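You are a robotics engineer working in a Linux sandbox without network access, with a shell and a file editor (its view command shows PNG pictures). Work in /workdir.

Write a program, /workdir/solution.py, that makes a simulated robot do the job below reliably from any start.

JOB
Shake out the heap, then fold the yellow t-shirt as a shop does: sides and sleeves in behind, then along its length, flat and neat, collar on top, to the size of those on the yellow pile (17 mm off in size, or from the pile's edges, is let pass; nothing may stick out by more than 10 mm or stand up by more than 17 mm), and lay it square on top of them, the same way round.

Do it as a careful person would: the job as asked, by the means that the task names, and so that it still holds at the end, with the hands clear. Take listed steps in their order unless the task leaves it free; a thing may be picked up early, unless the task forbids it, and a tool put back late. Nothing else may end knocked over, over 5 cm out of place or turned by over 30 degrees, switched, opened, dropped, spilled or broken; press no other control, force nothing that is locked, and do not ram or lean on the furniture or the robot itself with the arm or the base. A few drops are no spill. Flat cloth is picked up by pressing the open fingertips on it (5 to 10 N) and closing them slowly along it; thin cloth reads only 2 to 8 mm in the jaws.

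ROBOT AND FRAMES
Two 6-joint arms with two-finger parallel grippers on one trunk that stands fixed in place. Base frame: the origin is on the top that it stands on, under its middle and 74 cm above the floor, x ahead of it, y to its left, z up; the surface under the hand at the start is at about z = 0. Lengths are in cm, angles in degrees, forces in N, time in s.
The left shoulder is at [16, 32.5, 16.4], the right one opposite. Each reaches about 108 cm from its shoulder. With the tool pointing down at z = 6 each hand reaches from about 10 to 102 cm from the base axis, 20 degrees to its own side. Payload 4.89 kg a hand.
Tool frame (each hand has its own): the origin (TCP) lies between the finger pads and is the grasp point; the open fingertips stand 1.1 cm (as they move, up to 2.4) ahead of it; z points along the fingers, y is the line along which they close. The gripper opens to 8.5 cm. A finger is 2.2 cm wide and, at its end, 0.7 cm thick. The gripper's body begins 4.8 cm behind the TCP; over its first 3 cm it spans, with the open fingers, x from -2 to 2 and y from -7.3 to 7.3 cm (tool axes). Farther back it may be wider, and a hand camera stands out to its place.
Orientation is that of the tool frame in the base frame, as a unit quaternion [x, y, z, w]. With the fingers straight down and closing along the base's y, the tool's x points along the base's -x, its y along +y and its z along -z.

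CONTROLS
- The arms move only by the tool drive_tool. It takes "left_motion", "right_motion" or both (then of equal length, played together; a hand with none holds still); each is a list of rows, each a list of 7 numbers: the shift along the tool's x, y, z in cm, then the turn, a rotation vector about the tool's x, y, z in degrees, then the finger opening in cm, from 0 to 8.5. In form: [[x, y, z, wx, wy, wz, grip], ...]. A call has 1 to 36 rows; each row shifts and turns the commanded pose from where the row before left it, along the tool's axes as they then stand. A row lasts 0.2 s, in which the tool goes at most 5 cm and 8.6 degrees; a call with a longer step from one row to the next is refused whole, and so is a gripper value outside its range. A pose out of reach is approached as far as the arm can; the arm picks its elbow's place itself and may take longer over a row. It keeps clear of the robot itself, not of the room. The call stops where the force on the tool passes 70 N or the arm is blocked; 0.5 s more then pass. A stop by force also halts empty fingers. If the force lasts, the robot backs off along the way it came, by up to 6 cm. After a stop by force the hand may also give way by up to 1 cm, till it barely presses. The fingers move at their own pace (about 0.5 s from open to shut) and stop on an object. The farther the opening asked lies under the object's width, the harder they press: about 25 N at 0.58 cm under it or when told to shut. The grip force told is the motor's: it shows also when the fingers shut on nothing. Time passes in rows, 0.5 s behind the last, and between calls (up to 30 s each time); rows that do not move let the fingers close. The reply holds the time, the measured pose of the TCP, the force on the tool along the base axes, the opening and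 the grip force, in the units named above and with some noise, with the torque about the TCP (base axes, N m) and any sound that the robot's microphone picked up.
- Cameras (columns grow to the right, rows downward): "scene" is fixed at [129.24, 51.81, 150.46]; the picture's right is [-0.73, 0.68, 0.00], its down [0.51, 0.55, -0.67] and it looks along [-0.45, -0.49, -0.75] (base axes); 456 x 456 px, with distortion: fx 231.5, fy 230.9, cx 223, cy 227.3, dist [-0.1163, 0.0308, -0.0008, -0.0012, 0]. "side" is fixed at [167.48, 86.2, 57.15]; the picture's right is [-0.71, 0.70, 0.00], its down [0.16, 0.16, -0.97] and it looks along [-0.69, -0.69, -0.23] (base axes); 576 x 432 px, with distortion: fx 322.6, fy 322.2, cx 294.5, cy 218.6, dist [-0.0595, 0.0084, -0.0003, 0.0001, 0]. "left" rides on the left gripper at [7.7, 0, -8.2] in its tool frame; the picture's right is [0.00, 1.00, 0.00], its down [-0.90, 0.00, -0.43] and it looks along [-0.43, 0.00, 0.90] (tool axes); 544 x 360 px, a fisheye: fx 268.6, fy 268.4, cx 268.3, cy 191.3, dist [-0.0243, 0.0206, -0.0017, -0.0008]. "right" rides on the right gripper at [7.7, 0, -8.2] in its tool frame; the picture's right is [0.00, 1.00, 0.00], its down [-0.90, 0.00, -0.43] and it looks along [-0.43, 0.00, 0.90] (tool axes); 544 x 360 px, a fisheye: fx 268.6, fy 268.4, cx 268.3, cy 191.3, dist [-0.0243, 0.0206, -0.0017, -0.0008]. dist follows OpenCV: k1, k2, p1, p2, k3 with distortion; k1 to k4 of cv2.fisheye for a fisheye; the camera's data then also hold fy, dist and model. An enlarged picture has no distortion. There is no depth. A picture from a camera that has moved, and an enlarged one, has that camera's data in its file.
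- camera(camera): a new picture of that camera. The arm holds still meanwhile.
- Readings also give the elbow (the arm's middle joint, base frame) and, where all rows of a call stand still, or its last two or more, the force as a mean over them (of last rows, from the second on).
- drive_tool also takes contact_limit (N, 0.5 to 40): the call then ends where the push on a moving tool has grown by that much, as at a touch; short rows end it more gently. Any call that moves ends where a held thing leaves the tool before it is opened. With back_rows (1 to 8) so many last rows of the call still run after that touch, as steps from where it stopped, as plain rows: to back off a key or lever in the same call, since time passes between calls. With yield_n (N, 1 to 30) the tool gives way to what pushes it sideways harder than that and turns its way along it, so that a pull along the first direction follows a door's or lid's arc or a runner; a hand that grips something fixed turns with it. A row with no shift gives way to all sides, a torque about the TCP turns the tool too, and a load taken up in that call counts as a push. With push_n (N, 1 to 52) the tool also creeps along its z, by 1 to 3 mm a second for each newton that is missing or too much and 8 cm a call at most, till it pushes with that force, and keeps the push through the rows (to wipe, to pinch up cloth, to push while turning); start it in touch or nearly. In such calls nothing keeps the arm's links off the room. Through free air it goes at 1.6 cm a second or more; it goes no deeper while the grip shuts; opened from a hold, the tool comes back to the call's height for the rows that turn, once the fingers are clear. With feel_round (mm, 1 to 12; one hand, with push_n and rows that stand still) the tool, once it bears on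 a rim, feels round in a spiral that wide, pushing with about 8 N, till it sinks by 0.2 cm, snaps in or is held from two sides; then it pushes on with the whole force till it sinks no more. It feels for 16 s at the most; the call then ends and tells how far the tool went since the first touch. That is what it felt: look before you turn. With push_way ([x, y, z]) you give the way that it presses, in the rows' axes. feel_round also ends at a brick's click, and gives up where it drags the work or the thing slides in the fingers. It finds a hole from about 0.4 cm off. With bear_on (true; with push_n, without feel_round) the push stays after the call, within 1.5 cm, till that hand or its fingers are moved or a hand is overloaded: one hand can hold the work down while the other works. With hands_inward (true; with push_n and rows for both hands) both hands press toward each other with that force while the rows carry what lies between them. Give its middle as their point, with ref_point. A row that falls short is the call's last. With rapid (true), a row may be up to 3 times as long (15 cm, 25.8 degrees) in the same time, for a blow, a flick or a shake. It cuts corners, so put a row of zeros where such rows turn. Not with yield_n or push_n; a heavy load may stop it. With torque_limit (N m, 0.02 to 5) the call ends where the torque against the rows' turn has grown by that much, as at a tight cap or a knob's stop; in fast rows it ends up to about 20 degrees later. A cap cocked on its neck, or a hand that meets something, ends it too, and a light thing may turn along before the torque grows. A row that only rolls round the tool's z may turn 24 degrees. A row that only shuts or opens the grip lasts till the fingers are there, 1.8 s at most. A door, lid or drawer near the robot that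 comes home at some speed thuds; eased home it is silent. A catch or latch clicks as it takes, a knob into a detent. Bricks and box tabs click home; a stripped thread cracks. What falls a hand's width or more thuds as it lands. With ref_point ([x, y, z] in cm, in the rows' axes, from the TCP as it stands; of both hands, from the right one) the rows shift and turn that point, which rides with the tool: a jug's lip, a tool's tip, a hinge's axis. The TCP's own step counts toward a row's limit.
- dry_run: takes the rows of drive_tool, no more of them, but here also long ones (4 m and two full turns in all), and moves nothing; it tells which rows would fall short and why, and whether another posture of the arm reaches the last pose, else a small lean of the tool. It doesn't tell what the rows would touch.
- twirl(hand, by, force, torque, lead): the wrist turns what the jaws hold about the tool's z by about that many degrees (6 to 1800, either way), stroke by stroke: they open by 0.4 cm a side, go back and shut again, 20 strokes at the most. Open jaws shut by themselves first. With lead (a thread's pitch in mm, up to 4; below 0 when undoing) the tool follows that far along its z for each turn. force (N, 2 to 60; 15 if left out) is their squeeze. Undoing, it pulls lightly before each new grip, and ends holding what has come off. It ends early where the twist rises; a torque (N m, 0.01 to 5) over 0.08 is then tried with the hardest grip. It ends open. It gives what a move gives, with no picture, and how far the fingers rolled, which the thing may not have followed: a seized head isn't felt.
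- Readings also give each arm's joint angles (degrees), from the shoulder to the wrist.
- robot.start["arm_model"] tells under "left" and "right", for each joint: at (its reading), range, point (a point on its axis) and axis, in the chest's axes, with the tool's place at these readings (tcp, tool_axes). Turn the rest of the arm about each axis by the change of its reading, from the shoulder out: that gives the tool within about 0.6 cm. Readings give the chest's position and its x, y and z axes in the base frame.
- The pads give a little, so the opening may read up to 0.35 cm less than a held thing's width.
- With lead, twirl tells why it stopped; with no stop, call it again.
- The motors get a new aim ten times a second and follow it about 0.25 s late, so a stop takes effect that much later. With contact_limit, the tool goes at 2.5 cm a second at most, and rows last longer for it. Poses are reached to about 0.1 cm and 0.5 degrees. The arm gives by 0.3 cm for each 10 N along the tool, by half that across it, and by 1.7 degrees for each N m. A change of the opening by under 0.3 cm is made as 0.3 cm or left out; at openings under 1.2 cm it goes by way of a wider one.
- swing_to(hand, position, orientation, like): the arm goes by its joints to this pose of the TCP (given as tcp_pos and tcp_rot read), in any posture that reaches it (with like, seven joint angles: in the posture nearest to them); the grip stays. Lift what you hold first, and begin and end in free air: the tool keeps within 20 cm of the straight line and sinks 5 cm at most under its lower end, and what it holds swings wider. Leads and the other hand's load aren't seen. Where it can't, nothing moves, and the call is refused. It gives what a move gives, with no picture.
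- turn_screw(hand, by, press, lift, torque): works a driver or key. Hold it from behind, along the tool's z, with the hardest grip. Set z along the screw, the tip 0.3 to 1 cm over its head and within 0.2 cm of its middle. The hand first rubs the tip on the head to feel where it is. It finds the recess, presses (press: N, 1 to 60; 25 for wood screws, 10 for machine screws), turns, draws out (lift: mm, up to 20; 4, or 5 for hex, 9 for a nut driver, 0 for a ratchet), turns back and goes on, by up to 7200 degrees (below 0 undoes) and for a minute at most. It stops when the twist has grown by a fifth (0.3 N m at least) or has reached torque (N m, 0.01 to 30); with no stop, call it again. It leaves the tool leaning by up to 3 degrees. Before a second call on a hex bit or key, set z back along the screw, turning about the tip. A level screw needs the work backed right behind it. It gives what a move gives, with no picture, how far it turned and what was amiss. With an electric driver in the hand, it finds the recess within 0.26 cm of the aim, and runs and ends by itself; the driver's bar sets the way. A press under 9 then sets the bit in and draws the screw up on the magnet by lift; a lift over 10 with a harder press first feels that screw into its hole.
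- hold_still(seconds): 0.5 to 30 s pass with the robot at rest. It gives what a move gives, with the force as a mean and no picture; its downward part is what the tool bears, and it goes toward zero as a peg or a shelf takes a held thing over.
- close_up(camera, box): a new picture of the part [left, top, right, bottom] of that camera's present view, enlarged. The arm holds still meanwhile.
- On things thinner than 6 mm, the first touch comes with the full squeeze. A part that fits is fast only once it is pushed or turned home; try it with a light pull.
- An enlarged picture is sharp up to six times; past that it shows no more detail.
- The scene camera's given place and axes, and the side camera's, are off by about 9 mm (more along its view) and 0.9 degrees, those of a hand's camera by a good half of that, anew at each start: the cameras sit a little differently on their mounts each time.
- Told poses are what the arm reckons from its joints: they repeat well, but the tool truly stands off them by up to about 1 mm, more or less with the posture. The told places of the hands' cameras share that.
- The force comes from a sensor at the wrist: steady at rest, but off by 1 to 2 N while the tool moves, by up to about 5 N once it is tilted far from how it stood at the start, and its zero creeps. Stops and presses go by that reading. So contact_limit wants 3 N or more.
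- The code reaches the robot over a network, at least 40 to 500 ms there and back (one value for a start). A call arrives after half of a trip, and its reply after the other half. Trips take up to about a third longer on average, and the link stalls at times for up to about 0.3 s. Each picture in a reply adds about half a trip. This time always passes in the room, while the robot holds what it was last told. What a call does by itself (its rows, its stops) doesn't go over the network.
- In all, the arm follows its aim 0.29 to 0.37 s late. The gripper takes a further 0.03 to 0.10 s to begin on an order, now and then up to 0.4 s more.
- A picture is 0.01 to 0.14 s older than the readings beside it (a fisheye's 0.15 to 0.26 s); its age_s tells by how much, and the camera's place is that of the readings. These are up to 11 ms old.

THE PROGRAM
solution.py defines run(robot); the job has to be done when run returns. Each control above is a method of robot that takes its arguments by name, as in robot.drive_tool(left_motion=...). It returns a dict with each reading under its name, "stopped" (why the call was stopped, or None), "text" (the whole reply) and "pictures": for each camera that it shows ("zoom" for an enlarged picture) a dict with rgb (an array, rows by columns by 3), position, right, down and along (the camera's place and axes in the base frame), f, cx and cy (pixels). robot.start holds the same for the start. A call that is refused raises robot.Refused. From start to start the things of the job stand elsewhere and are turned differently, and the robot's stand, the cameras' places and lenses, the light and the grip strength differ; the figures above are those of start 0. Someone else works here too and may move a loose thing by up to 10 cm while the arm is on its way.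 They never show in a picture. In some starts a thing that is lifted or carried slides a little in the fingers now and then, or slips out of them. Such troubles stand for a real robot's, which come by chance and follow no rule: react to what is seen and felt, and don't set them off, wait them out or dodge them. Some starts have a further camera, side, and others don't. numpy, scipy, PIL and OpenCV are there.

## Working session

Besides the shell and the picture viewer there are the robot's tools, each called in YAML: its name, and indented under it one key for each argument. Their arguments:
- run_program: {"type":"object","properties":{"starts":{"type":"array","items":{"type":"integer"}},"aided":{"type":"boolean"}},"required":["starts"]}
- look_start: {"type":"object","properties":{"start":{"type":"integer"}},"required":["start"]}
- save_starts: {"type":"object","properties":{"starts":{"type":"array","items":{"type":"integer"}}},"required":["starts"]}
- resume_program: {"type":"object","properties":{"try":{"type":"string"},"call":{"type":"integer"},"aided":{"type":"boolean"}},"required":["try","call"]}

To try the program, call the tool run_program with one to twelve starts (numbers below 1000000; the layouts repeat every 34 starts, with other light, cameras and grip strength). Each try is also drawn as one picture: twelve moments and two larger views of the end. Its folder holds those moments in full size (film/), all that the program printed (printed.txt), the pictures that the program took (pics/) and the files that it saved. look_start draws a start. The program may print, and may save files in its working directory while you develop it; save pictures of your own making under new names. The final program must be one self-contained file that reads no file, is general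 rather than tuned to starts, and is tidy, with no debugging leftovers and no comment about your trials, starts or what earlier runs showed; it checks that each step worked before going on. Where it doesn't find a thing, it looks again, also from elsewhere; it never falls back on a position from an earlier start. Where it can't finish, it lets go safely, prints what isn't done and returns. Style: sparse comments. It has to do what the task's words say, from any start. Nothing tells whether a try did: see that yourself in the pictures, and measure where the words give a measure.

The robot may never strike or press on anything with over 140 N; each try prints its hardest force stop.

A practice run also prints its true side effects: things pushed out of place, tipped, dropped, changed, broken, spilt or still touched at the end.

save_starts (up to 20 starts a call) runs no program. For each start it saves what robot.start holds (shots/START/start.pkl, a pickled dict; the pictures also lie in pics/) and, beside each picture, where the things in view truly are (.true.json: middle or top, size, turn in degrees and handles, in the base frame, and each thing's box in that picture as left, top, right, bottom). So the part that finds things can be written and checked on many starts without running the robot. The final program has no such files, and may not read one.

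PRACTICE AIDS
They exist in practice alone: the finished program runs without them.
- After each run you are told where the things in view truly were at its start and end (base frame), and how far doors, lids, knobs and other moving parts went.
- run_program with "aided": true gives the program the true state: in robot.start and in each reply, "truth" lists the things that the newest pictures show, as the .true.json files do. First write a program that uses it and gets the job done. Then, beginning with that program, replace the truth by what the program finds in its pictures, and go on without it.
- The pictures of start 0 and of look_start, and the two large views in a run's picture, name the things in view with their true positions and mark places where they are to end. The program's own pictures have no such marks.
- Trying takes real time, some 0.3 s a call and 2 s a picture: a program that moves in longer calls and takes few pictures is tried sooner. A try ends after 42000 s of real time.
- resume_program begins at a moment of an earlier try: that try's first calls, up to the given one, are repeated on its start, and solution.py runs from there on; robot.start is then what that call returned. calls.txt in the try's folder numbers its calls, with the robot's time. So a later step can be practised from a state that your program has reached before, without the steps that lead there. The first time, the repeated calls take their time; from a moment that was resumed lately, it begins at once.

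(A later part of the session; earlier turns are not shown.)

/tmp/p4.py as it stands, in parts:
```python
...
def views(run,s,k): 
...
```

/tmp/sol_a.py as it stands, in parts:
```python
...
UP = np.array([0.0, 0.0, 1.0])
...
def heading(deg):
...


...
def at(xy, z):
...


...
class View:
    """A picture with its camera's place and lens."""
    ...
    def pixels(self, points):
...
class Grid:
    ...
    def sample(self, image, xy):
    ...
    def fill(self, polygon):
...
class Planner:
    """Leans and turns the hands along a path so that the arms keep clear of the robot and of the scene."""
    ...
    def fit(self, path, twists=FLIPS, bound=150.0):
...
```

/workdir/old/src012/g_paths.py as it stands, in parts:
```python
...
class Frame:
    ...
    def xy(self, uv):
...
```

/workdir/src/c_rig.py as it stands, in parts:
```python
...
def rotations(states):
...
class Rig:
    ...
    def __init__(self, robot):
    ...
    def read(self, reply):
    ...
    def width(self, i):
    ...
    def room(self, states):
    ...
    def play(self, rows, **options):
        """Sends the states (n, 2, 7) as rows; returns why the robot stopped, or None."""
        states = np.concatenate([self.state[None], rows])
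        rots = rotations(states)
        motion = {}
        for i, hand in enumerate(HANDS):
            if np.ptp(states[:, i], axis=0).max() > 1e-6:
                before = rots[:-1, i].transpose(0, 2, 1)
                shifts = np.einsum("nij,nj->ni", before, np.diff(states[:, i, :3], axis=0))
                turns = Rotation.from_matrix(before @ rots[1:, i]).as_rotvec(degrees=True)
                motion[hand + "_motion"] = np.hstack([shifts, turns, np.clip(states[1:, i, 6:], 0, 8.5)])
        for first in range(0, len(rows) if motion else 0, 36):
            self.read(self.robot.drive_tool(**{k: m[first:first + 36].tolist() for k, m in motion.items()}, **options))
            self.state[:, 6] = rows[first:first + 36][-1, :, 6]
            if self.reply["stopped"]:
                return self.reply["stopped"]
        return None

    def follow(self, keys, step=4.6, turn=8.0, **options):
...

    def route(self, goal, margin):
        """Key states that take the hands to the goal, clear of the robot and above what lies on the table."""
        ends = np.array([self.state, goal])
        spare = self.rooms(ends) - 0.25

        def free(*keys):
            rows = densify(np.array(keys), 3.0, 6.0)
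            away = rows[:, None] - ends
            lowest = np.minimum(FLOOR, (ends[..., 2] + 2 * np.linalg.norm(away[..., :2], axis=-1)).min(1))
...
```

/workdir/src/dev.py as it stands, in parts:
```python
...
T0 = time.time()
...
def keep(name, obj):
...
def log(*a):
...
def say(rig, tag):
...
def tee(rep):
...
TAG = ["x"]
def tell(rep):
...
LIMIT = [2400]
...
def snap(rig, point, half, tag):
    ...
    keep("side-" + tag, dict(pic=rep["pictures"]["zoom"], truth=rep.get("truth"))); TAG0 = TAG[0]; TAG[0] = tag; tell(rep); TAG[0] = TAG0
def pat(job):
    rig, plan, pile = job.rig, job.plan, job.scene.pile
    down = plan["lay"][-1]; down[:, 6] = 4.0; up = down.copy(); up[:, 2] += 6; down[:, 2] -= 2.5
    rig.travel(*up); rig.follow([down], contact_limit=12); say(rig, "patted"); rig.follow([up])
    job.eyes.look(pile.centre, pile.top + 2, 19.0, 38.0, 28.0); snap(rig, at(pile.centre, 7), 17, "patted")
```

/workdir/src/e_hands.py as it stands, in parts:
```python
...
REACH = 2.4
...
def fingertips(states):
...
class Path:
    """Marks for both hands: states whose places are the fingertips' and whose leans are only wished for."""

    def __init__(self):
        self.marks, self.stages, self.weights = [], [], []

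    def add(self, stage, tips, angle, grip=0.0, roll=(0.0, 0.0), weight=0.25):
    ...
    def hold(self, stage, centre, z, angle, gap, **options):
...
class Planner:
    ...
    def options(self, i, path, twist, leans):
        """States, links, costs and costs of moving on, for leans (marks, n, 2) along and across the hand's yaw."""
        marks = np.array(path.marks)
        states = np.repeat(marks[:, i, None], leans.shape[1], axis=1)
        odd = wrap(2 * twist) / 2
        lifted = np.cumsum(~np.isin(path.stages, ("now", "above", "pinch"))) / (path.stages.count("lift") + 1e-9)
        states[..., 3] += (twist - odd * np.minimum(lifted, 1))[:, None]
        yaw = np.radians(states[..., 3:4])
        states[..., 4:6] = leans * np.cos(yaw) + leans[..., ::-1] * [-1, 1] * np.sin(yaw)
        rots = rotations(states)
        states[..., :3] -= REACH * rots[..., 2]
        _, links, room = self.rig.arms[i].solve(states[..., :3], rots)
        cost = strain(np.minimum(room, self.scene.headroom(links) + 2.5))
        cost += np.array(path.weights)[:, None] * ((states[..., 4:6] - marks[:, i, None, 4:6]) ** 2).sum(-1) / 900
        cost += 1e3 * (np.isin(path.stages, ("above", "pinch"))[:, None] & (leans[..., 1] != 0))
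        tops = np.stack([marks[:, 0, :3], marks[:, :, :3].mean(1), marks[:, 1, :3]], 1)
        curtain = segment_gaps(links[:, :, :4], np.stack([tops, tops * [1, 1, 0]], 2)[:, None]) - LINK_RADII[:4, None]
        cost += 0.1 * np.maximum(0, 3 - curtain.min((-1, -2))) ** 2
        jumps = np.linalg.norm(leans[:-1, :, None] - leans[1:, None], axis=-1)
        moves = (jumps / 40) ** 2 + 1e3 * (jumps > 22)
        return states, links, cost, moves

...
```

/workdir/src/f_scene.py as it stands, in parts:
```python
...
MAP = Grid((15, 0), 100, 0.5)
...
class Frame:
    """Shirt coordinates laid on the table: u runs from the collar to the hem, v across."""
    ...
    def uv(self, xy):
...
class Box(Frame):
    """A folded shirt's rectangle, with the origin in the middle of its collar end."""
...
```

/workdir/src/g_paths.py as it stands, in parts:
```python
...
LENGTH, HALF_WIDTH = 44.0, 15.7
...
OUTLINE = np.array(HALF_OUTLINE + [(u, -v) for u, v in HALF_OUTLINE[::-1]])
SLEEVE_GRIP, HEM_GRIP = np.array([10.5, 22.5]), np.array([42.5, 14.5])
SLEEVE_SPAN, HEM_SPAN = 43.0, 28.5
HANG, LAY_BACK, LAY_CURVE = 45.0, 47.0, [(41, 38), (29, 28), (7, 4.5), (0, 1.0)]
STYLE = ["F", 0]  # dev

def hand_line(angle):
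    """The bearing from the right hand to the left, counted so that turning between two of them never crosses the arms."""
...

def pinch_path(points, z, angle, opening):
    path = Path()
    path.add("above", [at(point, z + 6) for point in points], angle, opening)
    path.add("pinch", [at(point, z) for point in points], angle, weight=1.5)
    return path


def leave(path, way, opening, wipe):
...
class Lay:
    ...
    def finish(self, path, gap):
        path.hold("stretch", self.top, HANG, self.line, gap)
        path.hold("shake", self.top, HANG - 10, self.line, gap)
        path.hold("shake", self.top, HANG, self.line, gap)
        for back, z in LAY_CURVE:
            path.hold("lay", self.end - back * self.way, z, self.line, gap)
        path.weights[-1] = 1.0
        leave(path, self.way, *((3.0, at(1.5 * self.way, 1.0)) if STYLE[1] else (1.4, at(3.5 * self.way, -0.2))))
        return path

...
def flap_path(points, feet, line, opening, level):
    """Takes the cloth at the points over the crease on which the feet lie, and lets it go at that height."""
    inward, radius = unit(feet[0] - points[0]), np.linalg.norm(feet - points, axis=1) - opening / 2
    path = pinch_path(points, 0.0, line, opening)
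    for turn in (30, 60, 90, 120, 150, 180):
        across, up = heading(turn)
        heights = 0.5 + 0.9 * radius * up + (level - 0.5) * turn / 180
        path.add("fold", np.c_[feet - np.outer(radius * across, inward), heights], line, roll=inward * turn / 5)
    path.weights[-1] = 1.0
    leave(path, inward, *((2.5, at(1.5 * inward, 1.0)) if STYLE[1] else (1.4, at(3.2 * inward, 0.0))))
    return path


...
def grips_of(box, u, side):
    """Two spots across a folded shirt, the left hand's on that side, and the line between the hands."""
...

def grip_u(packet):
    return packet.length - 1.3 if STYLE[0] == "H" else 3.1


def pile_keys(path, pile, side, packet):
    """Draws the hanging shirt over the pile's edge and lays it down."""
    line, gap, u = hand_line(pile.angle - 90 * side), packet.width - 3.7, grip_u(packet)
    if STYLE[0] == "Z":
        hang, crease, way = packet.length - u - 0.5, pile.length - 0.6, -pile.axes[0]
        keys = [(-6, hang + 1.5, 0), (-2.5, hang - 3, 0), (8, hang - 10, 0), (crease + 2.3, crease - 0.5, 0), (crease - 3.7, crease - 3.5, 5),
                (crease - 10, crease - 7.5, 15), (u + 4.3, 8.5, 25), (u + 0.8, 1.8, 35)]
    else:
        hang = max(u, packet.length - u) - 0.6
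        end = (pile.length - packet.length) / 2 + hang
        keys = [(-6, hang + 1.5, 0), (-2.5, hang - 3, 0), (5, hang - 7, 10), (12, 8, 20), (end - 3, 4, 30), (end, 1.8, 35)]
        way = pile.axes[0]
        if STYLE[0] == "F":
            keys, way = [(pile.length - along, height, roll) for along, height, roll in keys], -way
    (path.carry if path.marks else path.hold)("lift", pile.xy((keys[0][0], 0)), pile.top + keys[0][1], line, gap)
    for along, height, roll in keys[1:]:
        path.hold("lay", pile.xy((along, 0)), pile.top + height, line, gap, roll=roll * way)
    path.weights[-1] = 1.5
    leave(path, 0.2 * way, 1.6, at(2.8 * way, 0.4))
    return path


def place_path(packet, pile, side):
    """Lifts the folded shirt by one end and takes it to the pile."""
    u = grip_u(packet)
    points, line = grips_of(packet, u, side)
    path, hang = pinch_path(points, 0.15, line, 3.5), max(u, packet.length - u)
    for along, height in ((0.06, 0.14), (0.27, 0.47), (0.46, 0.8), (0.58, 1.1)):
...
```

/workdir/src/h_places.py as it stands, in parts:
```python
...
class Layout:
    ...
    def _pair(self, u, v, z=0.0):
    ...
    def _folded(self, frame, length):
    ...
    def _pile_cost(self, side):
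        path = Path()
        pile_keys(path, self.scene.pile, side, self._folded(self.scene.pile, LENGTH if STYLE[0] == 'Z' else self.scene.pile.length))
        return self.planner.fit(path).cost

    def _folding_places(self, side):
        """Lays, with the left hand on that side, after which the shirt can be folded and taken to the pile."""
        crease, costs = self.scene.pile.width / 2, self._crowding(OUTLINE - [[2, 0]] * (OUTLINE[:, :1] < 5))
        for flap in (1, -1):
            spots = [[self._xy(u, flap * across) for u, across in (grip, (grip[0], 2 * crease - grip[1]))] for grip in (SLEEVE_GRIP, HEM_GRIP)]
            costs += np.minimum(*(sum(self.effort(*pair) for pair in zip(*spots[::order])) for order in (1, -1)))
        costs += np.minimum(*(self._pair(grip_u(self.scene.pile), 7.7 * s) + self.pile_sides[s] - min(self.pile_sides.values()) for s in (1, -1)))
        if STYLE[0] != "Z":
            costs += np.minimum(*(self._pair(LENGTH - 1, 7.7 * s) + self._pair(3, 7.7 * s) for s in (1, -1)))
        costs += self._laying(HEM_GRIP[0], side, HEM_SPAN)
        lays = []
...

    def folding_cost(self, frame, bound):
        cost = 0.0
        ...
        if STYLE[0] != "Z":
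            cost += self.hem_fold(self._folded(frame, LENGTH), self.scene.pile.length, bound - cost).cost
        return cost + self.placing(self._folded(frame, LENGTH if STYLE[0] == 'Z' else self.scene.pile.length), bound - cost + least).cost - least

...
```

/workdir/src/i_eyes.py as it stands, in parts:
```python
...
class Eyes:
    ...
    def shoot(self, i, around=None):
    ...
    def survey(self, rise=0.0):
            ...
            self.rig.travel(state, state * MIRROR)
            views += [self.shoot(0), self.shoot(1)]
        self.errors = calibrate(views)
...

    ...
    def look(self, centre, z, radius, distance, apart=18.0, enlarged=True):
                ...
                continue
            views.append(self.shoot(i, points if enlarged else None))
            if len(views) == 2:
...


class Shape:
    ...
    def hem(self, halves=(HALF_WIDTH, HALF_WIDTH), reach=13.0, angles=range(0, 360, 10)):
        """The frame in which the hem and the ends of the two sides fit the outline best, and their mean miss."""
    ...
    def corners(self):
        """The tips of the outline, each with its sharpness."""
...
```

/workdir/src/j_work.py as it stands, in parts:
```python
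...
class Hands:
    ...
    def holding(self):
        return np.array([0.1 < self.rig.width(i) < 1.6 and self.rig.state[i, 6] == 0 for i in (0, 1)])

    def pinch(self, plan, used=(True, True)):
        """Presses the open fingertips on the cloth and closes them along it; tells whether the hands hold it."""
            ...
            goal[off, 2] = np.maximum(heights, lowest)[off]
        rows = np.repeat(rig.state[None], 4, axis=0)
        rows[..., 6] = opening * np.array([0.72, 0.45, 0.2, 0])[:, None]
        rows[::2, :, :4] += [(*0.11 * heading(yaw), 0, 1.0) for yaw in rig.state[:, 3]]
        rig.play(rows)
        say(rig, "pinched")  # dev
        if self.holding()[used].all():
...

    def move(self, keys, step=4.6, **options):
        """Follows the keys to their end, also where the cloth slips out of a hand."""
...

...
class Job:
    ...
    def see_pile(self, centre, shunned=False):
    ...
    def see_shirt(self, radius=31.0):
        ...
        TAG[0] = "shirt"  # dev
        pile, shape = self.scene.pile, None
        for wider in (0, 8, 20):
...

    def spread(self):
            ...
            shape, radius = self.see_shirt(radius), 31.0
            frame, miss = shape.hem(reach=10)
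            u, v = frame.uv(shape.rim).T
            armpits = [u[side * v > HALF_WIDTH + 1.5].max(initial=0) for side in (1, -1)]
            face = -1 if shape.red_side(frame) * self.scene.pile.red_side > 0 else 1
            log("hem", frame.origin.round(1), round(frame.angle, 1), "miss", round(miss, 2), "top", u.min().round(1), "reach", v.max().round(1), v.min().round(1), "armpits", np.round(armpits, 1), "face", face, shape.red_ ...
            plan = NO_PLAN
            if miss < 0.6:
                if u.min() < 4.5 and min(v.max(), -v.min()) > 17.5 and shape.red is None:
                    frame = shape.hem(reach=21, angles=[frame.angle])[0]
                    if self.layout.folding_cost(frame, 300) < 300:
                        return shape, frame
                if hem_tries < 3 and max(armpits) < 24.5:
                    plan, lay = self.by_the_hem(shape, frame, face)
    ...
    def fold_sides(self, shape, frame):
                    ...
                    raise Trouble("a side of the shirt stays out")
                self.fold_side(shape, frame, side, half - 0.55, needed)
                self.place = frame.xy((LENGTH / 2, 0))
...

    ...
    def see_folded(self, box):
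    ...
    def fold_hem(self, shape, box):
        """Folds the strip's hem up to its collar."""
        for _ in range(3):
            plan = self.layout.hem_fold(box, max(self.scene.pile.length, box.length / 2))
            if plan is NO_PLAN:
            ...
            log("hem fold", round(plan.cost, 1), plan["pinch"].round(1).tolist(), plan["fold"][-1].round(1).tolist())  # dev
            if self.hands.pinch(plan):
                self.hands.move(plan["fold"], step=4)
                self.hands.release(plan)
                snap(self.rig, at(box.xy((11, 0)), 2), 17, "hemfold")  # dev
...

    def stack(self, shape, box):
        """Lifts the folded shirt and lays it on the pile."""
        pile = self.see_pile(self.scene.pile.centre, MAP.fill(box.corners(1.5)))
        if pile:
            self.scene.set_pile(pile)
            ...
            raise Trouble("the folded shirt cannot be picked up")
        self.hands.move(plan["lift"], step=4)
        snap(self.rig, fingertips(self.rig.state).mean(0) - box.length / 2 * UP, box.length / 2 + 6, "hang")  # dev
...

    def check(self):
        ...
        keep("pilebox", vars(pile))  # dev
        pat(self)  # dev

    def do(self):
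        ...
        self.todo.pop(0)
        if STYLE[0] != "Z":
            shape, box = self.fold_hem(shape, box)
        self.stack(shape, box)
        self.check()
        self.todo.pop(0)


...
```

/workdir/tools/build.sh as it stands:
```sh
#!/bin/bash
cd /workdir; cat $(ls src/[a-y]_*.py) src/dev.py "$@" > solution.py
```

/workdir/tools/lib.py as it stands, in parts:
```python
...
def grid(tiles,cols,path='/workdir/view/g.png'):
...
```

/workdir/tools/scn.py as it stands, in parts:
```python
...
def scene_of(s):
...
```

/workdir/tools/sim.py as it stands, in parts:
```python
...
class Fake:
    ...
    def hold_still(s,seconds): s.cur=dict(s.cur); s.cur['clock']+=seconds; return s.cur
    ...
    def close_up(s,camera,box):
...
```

```bash
cd /workdir; cat > /tmp/p.py <<'E'
import sys; sys.argv=sys.argv[:1]
exec(open('/workdir/tools/masks.py').read())
for s in (2,9,11,16,17,19,14,29,7,3):
    L=open(f'runs/013_start{s}/log.txt').read().split('\n'); out=[]
    fr=[re.search(r'\[\s*(\S+)\s+(\S+?)\s*\] (\S+)',l) for l in L if l.startswith('side 1 frame') or l.startswith('strip')]
    for m,k in zip(fr,(15,17,19)):
        F=Frame((float(m[1]),float(m[2])),float(m[3])); d=ld(glob.glob(f'runs/013_start{s}/k{k:03d}_*.pkl')[0]); t=[t for t in d['truth'] if t['name']=='yellow t-shirt'][0]
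        out.append(f"neck {F.uv(t['neck'][:2]).round(1)} hem {F.uv(np.array(t['own_corners'])[:2,:2]).round(1).tolist()}")
    print(s,*out,sep=' | ')
E
python /tmp/p.py 2>&1
```

```text
2 | neck [ 1.9 -0.2] hem [[43.6, 15.5], [43.9, -16.5]] | neck [ 1.5 -0.6] hem [[43.5, 2.3], [44.0, -15.4]] | neck [1.3 0. ] hem [[43.6, 1.9], [43.3, -2.5]]
9 | neck [ 1.5 -0.1] hem [[42.8, 15.3], [43.2, -14.7]] | neck [ 1.3 -0.4] hem [[43.0, 3.6], [42.9, -14.9]] | neck [ 1.4 -0.2] hem [[43.2, 2.8], [42.7, -2.7]]
11 | neck [ 2.2 -1.1] hem [[44.1, 15.5], [44.4, -15.8]] | neck [ 1.6 -1.7] hem [[43.3, 2.4], [44.1, -15.7]] | neck [ 1.3 -0.8] hem [[43.2, 2.1], [42.8, -1.5]]
16 | neck [ 2.4 -0.9] hem [[44.4, 16.4], [44.6, -16.0]] | neck [ 1.8 -0.5] hem [[43.6, 2.2], [44.0, -15.8]] | neck [1.3 0.1] hem [[43.6, 1.8], [43.0, -1.9]]
17 | neck [ 2.1 -1.8] hem [[43.6, 16.3], [44.3, -16.1]] | neck [ 1.8 -2. ] hem [[43.6, 2.8], [44.3, -15.8]] | neck [ 1.8 -1. ] hem [[43.7, 2.1], [43.2, -5.9]]
19 | neck [ 2.4 -0.5] hem [[44.4, 16.2], [43.9, -13.2]] | neck [ 1.8 -2.1] hem [[43.5, 2.4], [43.7, -13.5]] | neck [ 1.8 -0.1] hem [[43.7, 2.7], [43.5, -4.5]]
14 | neck [ 1.2 -1.2] hem [[42.6, 15.2], [43.0, -14.1]] | neck [ 1.2 -1.8] hem [[41.9, 2.2], [43.0, -14.2]] | neck [ 0.9 -0.6] hem [[41.8, 3.1], [42.8, -5.8]]
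29 | neck [1.8 0. ] hem [[43.4, 15.2], [43.9, -15.4]] | neck [ 1.5 -1.3] hem [[42.6, 2.0], [44.1, -15.0]] | neck [1.1 0.3] hem [[42.4, 2.0], [42.4, -3.0]]
7 | neck [ 1.2 -1.4] hem [[42.4, 14.7], [44.0, -16.2]] | neck [ 1.  -1.6] hem [[42.7, 2.6], [44.0, -16.1]] | neck [ 1.2 -2. ] hem [[42.5, 1.1], [43.5, -2.2]]
3 | neck [ 1.1 -1.2] hem [[42.6, 13.6], [43.2, -15.8]] | neck [ 0.8 -0.9] hem [[42.3, 2.6], [42.9, -15.7]] | neck [ 1.  -0.6] hem [[42.7, 2.1], [43.0, -2.8]]
```

```bash
cd /workdir; python - <<'E'
import re
def sub(f,a,b,n=1):
    s=open(f).read(); assert a in s,(f,a); open(f,'w').write(s.replace(a,b) if n==0 else s.replace(a,b,n))
f='src/g_paths.py'; s=open(f).read()
s=s.replace('STYLE = ["F", 0]  # dev','STYLE = ["F", "hold", "hold"]  # dev')
s=s.replace('leave(path, self.way, *((3.0, at(1.5 * self.way, 1.0)) if STYLE[1] else (1.4, at(3.5 * self.way, -0.2))))','leave(path, self.way, 1.4, at(3.5 * self.way, -0.2))')
s=s.replace('leave(path, inward, *((2.5, at(1.5 * inward, 1.0)) if STYLE[1] else (1.4, at(3.2 * inward, 0.0))))','leave(path, inward, 1.4, at(3.2 * inward, 0.0))')
s=s.replace('''def pinch_path(points, z, angle, opening):
    path = Path()
''','''def pinch_path(points, z, angle, opening, tilt=(0.0, 0.0)):
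    path = Path(tilt)
''')
s=s[:s.index('def grip_u')]+'''def grip_u(packet):
    return packet.length - 2.0 if STYLE[0] == "H" else 2.7


def pile_keys(path, pile, side, packet):
    """Draws the hanging shirt over the pile's edge and lays it down."""
    line, gap, hang = hand_line(pile.angle - 90 * side), packet.width - 3.7, pile.length - 4.2
    end = pile.length - (4.0 if STYLE[1] != "sym" else 3.0) + 0.7 * (STYLE[0] == "H")
    keys = [(-6, hang + 2, 0), (-2.5, hang - 3, 0), (4.5, hang - 7, 10), (11, 7.5, 20), (end - 3, 4, 30), (end, 1.8, 35)]
    way = pile.axes[0]
    if STYLE[0] == "F":
        keys, way = [(pile.length - along, height, roll) for along, height, roll in keys], -way
    (path.carry if path.marks else path.hold)("lift", pile.xy((keys[0][0], 0)), pile.top + keys[0][1], line, gap)
    for along, height, roll in keys[1:]:
        path.hold("lay", pile.xy((along, 0)), pile.top + height, line, gap, roll=roll * way)
    path.weights[-1] = 1.5
    leave(path, 0.2 * way, 1.7, at(4.2 * way, 0.4))
    return path


def place_path(packet, pile, side):
    """Lifts the folded shirt by one end and takes it to the pile."""
    u = grip_u(packet)
    inward = np.sign(packet.length / 2 - u)
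    points, line = grips_of(packet, u, -side if packet.top else side)
    path, hang = pinch_path(points, packet.top + 0.4, line, 5.0, -8 * inward * packet.axes[0]), pile.length - 4.0
    path.inward = inward * packet.axes[0]
    for along, height in ((0.06, 0.14), (0.27, 0.47), (0.46, 0.8), (0.58, 1.1)):
        path.hold("lift", packet.xy((u + inward * (2 * (STYLE[1] != "sym") + along * hang), 0)), packet.top + 1 + height * hang, line, packet.width - 3.7)
    return pile_keys(path, pile, side, packet)
'''
open(f,'w').write(s)

f='src/e_hands.py'
sub(f,'''    def __init__(self):
        self.marks, self.stages, self.weights = [], [], []
''','''    def __init__(self, tilt=(0.0, 0.0)):
        self.marks, self.stages, self.weights, self.tilt = [], [], [], tilt
''')
sub(f,'''        lifted = np.cumsum(~np.isin(path.stages, ("now", "above", "pinch"))) / (path.stages.count("lift") + 1e-9)
''','''        pinching = np.isin(path.stages, ("above", "pinch"))
        lifted = np.cumsum(~pinching) / (path.stages.count("lift") + 1e-9)
''')
sub(f,'''        rots = rotations(states)
        states[..., :3] -= REACH * rots[..., 2]
        _, links''','''        states[pinching, :, 4:6] += path.tilt
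        rots = rotations(states)
        states[..., :3] -= REACH * rots[..., 2]
        _, links''')
sub(f,'cost += 1e3 * (np.isin(path.stages, ("above", "pinch"))[:, None] & (leans[..., 1] != 0))','cost += 1e3 * (pinching[:, None] & (leans[..., 1] != 0))')

f='src/h_places.py'
sub(f,"self._folded(self.scene.pile, LENGTH if STYLE[0] == 'Z' else self.scene.pile.length)","self.scene.pile")
sub(f,'''        if STYLE[0] != "Z":
            costs += np.minimum(*(self._pair(LENGTH - 1''','''        costs += np.minimum(*(self._pair(LENGTH - 1''')
sub(f,'''        if STYLE[0] != "Z":
            cost += self.hem_fold''','''        cost += self.hem_fold''')
sub(f,"self._folded(frame, LENGTH if STYLE[0] == 'Z' else self.scene.pile.length)","self._folded(frame, self.scene.pile.length - 1)")

f='src/c_rig.py'
sub(f,'''    def route(self''','''    def settle(self):
        self.read(self.robot.hold_still(seconds=0.5))

    def route(self''')
f='src/i_eyes.py'
sub(f,'''            views += [self.shoot(0)''','''            self.rig.settle()
            views += [self.shoot(0)''')
sub(f,'''            views.append(self.shoot(i, points''','''            self.rig.settle()
            views.append(self.shoot(i, points''')

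f='src/j_work.py'
sub(f,"0.1 < self.rig.width(i) < 1.6","0.1 < self.rig.width(i) < 2.2")
sub(f,"def pinch(self, plan, used=(True, True)):","def pinch(self, plan, used=(True, True), inward=None):")
sub(f,'''        rows = np.repeat(rig.state[None], 4, axis=0)
        rows[..., 6] = opening * np.array([0.72, 0.45, 0.2, 0])[:, None]
        rows[::2, :, :4] += [(*0.11 * heading(yaw), 0, 1.0) for yaw in rig.state[:, 3]]
        rig.play(rows)
''','''        if inward is None:
            rows = np.repeat(rig.state[None], 4, axis=0)
            rows[..., 6] = opening * np.array([0.72, 0.45, 0.2, 0])[:, None]
        else:
            rows = self.scoop(opening, inward)
        rows[-2::-2, :, :4] += [(*0.11 * heading(yaw), 0, 1.0) for yaw in rig.state[:, 3]]
        rig.play(rows)
''')
sub(f,'''    def move(self, keys''','''    def scoop(self, opening, inward):
        """Rows in which the inner finger stays on the cloth while the outer one pushes its edge up."""
        rig = self.rig
        gaps = np.linspace(opening, 0.8, 7)
        for share in (1.0, 0.5, 0.0):
            rows = np.repeat(rig.state[None], len(gaps), axis=0)
            rolls = np.degrees(np.arcsin(0.8 / (gaps + 0.8)))
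            rows[..., 4:6] -= share * (STYLE[1] == "scoop") * (rolls - rolls[0])[:, None, None] * inward
            rots = rotations(rows)
            inner = REACH * rots[..., 2] + (gaps[:, None] / 2 * np.sign(rots[0, :, :2, 1] @ inward))[..., None] * rots[..., 1] * (STYLE[1] != "sym")
            rows[..., :3] += inner[0] - inner
            rows[..., 6] = gaps[:, None]
            rows = np.concatenate([rows[1:], rows[-1:]])
            rows[..., 6] = np.r_[gaps[:-1], 0][:, None]
            if rig.room(rows).min() > 2.8:
                break
        log("scoop", STYLE[1], share)  # dev
        return rows

    def move(self, keys''')
sub(f,'''                if u.min() < 4.5 and min(v.max(), -v.min()) > 17.5 and shape.red is None:''','''                if u.min() < 2.2 and shape.red is None and tucked < (1.0 if cycle < 5 else 2.5):''')
sub(f,'''            log("hem", frame.origin''','''            tucked = -shape.grid.sample(shape.depth, frame.xy(np.concatenate([SHOULDER, SHOULDER * [1, -1]]))).min()
            log("hem", "tucked", round(tucked, 1), frame.origin''')
sub(f,'''            frame, miss = shape.hem(reach=10)
''','''            frame, miss = shape.hem(reach=10)
            if miss < 0.6:
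                frame = shape.hem(reach=20, angles=[frame.angle])[0]
''')
sub(f,'''                    frame = shape.hem(reach=21, angles=[frame.angle])[0]
                    if self''','''                    if self''')
sub(f,"if hem_tries < 3 and max(armpits) < 24.5:","if hem_tries < 4 and max(armpits) < 26 and (u.min() < 2.2 or hem_tries < 2):")
sub(f,"half - 0.55, needed","half - 0.25, needed")
sub(f,"max(self.scene.pile.length, box.length / 2))","max(self.scene.pile.length + 0.8 * (STYLE[0] == 'F'), box.length / 2))")
sub(f,"            if self.hands.pinch(plan):\n                break\n            shape, box = self.see_folded(box)","            if self.hands.pinch(plan, inward=np.sign(box.length / 2 - grip_u(box)) * box.axes[0]) and lifted(self, plan, box):\n                break\n            shape, box = self.see_folded(box) if not box.top else (shape, box)")
sub(f,'''        pile = self.see_pile(self.scene.pile.centre, MAP.fill(box.corners(1.5)))
''','''        pile = not box.top and self.see_pile(self.scene.pile.centre, MAP.fill(box.corners(1.5)))
''')
sub(f,'self.hands.move(plan["lift"], step=4)','self.hands.move(plan["lift"][2:], step=4)')
sub(f,'''        pat(self)  # dev
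''','')
sub(f,'''        if STYLE[0] != "Z":
            shape, box = self.fold_hem(shape, box)
        self.stack(shape, box)
        self.check()
''','''        shape, box = self.fold_hem(shape, box)
        self.stack(shape, box)
        self.check()
        again(self, box)  # dev
''')
sub('src/g_paths.py','SLEEVE_GRIP, HEM_GRIP =','SHOULDER = np.array([(5, 14), (6.5, 16.5), (10, 17.5), (16, 17)])\nSLEEVE_GRIP, HEM_GRIP =')
s=open('src/dev.py').read(); s=s[:s.index('def pat(job)')]+'''def lifted(job, plan, box):
    job.hands.move(plan["lift"][:2], step=3); rig = job.rig
    if not hasattr(rig.robot, "dry_run"): return True
    snap(rig, fingertips(rig.state).mean(0) - 4 * UP, 15, "lifted")
    v = View(rig.robot.start["pictures"]["scene"]); c = v.pixels(fingertips(rig.state).mean(0) - 4 * UP)
    try: rep = rig.robot.close_up(camera="scene", box=np.clip([c - 35, c + 35], 0, v.clear.shape[::-1]).round().astype(int).ravel().tolist())
    except rig.robot.Refused: return True
    keep("side-scene", dict(pic=rep["pictures"]["zoom"], truth=rep.get("truth"))); TAG[0] = "lifted"; tell(rep); t = tee(rep)
    if STYLE[0] == "H" or not t: return job.hands.holding().all()
    if t["neck"][2] - box.top > 6 and min(c[2] for c in t["own_corners"][:2]) - box.top > 6 and job.hands.holding().all(): return True
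    log("NOT LIFTED", STYLE)
    way = -box.axes[0]; back = plan["lift"][:1].copy(); back[..., 2] -= 1.8; back[..., :2] += 2.0 * way
    job.hands.move(np.concatenate([plan["lift"][:1], back]), step=3)
    o = back[0].copy(); o[:, 6] = 1.7; w = o.copy(); w[:, :2] += 4.2 * way; r = w.copy(); r[:, 2] += 6
    rig.follow([o, w, r], step=[0.06, 1.2, 4.6]); say(rig, "put back")
    STYLE[1] = {"sym": "hold", "hold": "scoop", "scoop": "hold"}[STYLE[1]]
    return False
def again(job, box):
    if time.time() - T0 > LIMIT[0] + 2400: return
    pile = job.scene.pile; STYLE[1] = STYLE[2]
    job.stack(None, Box(pile.centre, pile.angle, pile.length - 0.4, box.width, pile.top)); job.check()
'''
open('src/dev.py','w').write(s)
E
sed -i 's/^    path.inward = .*$//' src/g_paths.py; sed -i '/^$/N;/^\n    for along, height in ((0.06/D' src/g_paths.py; tail -14 src/g_paths.py; cat /tmp/lay.py; tools/build.sh; V=1 python tools/sim.py 3 2>&1 | cut -c1-220 | tail -30
```

```text
    path.weights[-1] = 1.5
    leave(path, 0.2 * way, 1.7, at(4.2 * way, 0.4))
    return path


def place_path(packet, pile, side):
    """Lifts the folded shirt by one end and takes it to the pile."""
    u = grip_u(packet)
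    inward = np.sign(packet.length / 2 - u)
    points, line = grips_of(packet, u, -side if packet.top else side)
    path, hang = pinch_path(points, packet.top + 0.4, line, 5.0, -8 * inward * packet.axes[0]), pile.length - 4.0
    for along, height in ((0.06, 0.14), (0.27, 0.47), (0.46, 0.8), (0.58, 1.1)):
        path.hold("lift", packet.xy((u + inward * (2 * (STYLE[1] != "sym") + along * hang), 0)), packet.top + 1 + height * hang, line, packet.width - 3.7)
    return pile_keys(path, pile, side, packet)
exec(open('/workdir/tools/scn.py').read())
log=lambda *a:None
for s in sys.argv[1:]:
    for st in 'ZHF':
        STYLE[0]=st; rig,sc,T=scene_of(int(s)); t=time.time(); L=Layout(Planner(rig,sc))
        print(s,st,{k:round(float(v),1) for k,v in L.pile_sides.items()},{k:[(l.end.round().tolist(),round(bearing(l.way)),round(float(l.cost),1)) for l in v[:2]] for k,v in L.folding.items()},round(time.time()-t),flush=True)
 15.6 15.6 15.6 15.6 15.6 15.6] [np.True_, np.True_]
fold [[10.5, 22.2], [42.4, 14.5]] 5.0 [[[15.5, 23.5, 2.5, -90.0, 0.0, -20.0, 0.0], [7.8, -8.2, 2.4, 90.0, -0.0, -10.0, 0.0]]] [[24.7, 23.9, 3.8, -90.0, 20.0, -10.0, 0.0], [32.8, -8.2, 3.6, 90.0, 30.0, -10.0, 0.0]]
   FAKE -> fold1 [ 30.  -18.7] 90.0 face 1.0
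shape [33.8  3.4] area 1142 cut 0.0 red []
refit [np.float32(0.1), np.float32(0.91)]
side 1 frame [ 30.3 -18.8] 90.2 edge [9.3 9.9 9.8 9.8 9.8 9.8 9.8 9.8 9.8 9.8 9.8 9.8 9.8 9.8 9.8 9.8 9.7 9.7
 9.7 9.7] [np.False_, np.False_]
side -1 frame [ 30.4 -18.8] 90.1 edge [ 8.8 12.2 16.2 20.2 23.2 22.6 21.6 20.6 19.6 15.2 15.2 15.2 15.2 15.2
 15.2 15.2 15.2 15.2 15.2 15.3] [np.True_, np.True_]
fold [[10.7, -21.8], [42.4, -14.2]] 2.8 [[[44.5, 23.6, 2.4, -89.9, -0.0, 5.0, 0.0], [52.2, -8.1, 2.4, 270.1, 0.0, -10.0, 0.0]]] [[36.2, 23.2, 3.8, -89.9, -15.0, -5.0, 0.0], [28.0, -7.9, 3.6, 270.1, -30.0, -5.0, 0.0]]
   FAKE -> fold2 [ 30.  -18.7] 90.0 face 1.0
shape [30.2  3.6] area 843 cut 0.0 red []
refit [np.float32(0.14), np.float32(0.95)]
side -1 frame [ 30.2 -18.7] 90.0 edge [9.4 9.6 9.6 9.6 9.6 9.6 9.6 9.6 9.6 9.6 9.6 9.6 9.6 9.6 9.6 9.6 9.6 9.6
 9.6 9.6] [np.False_, np.False_]
strip [ 30.2 -18.7] 90.0 [19.2 19.2 19.2 19.2 19.2 19.2 19.2 19.2 19.2 19.2 19.2 19.2 19.2 19.2
 19.2 19.2 19.2 19.2 19.2 19.2]
hem fold 6.3 [[[22.3, 24.1, 2.4, 0.0, 10.0, 0.0, 0.0], [38.7, 24.1, 2.4, 360.0, 30.0, -0.0, 0.0]]] [[21.8, -11.6, 4.4, 0.0, 0.0, -25.0, 0.0], [38.2, -11.9, 4.4, 360.0, 20.0, -30.0, 0.0]]
   FAKE -> fold3 [ 30.  -18.7] 90.0 face 1.0
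shape [30.2 -7.3] area 424 cut 0.0 red []
box [ 30.2 -18.7] [90.  22.4 19.2]
as_pile 5.00700197648257 0.003198624588549137 0.9954656747277026 (19.09136199951172, 23.023662567138672) [([38.1, 41.0], np.float64(21.3))] 0.0
pile [34.17 44.02] [303.03  23.69  19.67   5.61   3.24]
stack [ 30.2 -18.7] [90.  22.4 19.2] 28.2 [[[39.1, -16.3, 2.7, 0.0, 40.0, -8.0, 0.0], [22.2, -16.3, 2.8, 180.0, 5.0, -8.0, 0.0]]] [[36.5, 55.7, 9.7, 33.0, 17.0, 28.9, 0.0], [24.4, 45.6, 9.5, 213.0, 28.9, -17.0, 0.0]]
scoop hold 1.0
   placed at [[-7.8, 7.1], [-7.8, -8.1]]
   FAKE -> done [ 30.  -18.7] 90.0 face 1.0
TROUBLE the pile is out of reach with the shirt
Stopped: the pile is out of reach with the shirt. Not done: folding it onto the pile.
== end 3 done clock 190 awake 38 minroom 2.8 cpu 92
```

```bash
cd /workdir; cat > /tmp/pc.py <<'E'
exec(open('/workdir/tools/scn.py').read())
log=lambda *a:None
for s in sys.argv[1:]:
    try: rig,sc,T=scene_of(int(s))
    except KeyError as e: print(s,'no truth',e); continue
    out=[]
    for st in 'FH':
        STYLE[0]=st; pl=Planner(rig,sc)
        out.append(st+str([round(float(pl.fit(pile_keys(Path(),sc.pile,side,sc.pile),bound=300).cost),1) for side in (1,-1)]))
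    print(s,sc.pile.centre,sc.pile.angle%360,*out,flush=True)
E
export OMP_NUM_THREADS=1; python /tmp/pc.py $(seq 0 2 33) > /tmp/a.txt & python /tmp/pc.py $(seq 1 2 33) > /tmp/b.txt; wait; sort -n /tmp/a.txt /tmp/b.txt
```

```text
0 [33.2 38.7] 309.0 F[41.8, 25.0] H[10.1, 4.0]
1 [41.6 32.8] 346.0 F[15.9, 8.0] H[17.5, 0.7]
2 [ 33.4 -47.1] 180.0 F[8.8, inf] H[35.0, inf]
3 [34.2 44.1] 303.0 F[41.9, 23.3] H[inf, 4.8]
4 [34.4 38.4] 330.0 F[31.3, 33.2] H[13.5, 6.4]
5 [31.2 42.3] 325.0 F[inf, inf] H[inf, inf]
6 [34.6 43.2] 301.0 F[38.4, 22.0] H[inf, 4.5]
7 [41.6 36.9] 303.0 F[24.6, 11.7] H[8.4, 1.7]
8 [39.8 30.9] 349.0 F[12.7, 7.8] H[15.6, 0.9]
9 [ 42.3 -44.8] 212.0 F[1.5, 57.8] H[18.5, 60.5]
10 [42.1 32.1] 317.0 F[18.3, 12.2] H[6.2, 0.9]
11 [ 34.  -49.7] 185.0 F[6.3, inf] H[37.2, inf]
12 [22.3 -8. ] 221.0 F[0.5, 2.6] H[7.6, 7.2]
13 [34.6 38. ] 301.0 F[35.4, 21.0] H[6.6, 3.2]
14 [ 35.7 -50.1] 204.0 F[5.4, inf] H[41.0, inf]
15 [ 28.2 -13.3] 218.0 F[0.5, 2.1] H[6.7, 4.6]
16 [ 37.  -49.7] 159.0 F[8.0, inf] H[16.4, inf]
17 [ 44.5 -43.7] 196.0 F[0.9, inf] H[10.1, inf]
18 [41.3 35.6] 332.0 F[26.4, 12.7] H[16.8, 1.0]
19 [ 47.6 -46.6] 153.0 F[11.3, inf] H[37.6, inf]
20 [17.5 -7.4] 225.0 F[1.5, 3.6] H[15.2, 8.2]
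21 [ 42.7 -46.8] 199.0 F[1.4, inf] H[15.9, inf]
22 [35.5 41.9] 319.0 F[45.5, 29.2] H[17.6, 3.7]
23 [38.8 36.9] 303.0 F[28.8, 14.5] H[7.7, 2.4]
24 [38.3 40.6] 290.0 F[22.0, 15.1] H[6.7, 2.3]
25 [ 30.7 -48.8] 198.0 F[inf, inf] H[inf, inf]
26 [41.9 32.4] 340.0 F[19.0, 8.8] H[14.5, 0.7]
27 [41.7 33.2] 283.0 F[13.2, 8.4] H[2.6, 1.3]
28 no truth 'pile'
29 [ 43.1 -48. ] 200.0 F[1.5, inf] H[16.1, inf]
30 [43.6 34.8] 306.0 F[22.8, 10.4] H[7.9, 1.3]
31 [34.5 43. ] 312.0 F[58.9, 26.5] H[16.3, 4.8]
32 no truth 'pile'
33 [39.1 31.7] 338.0 F[14.8, 12.7] H[11.3, 1.3]
```

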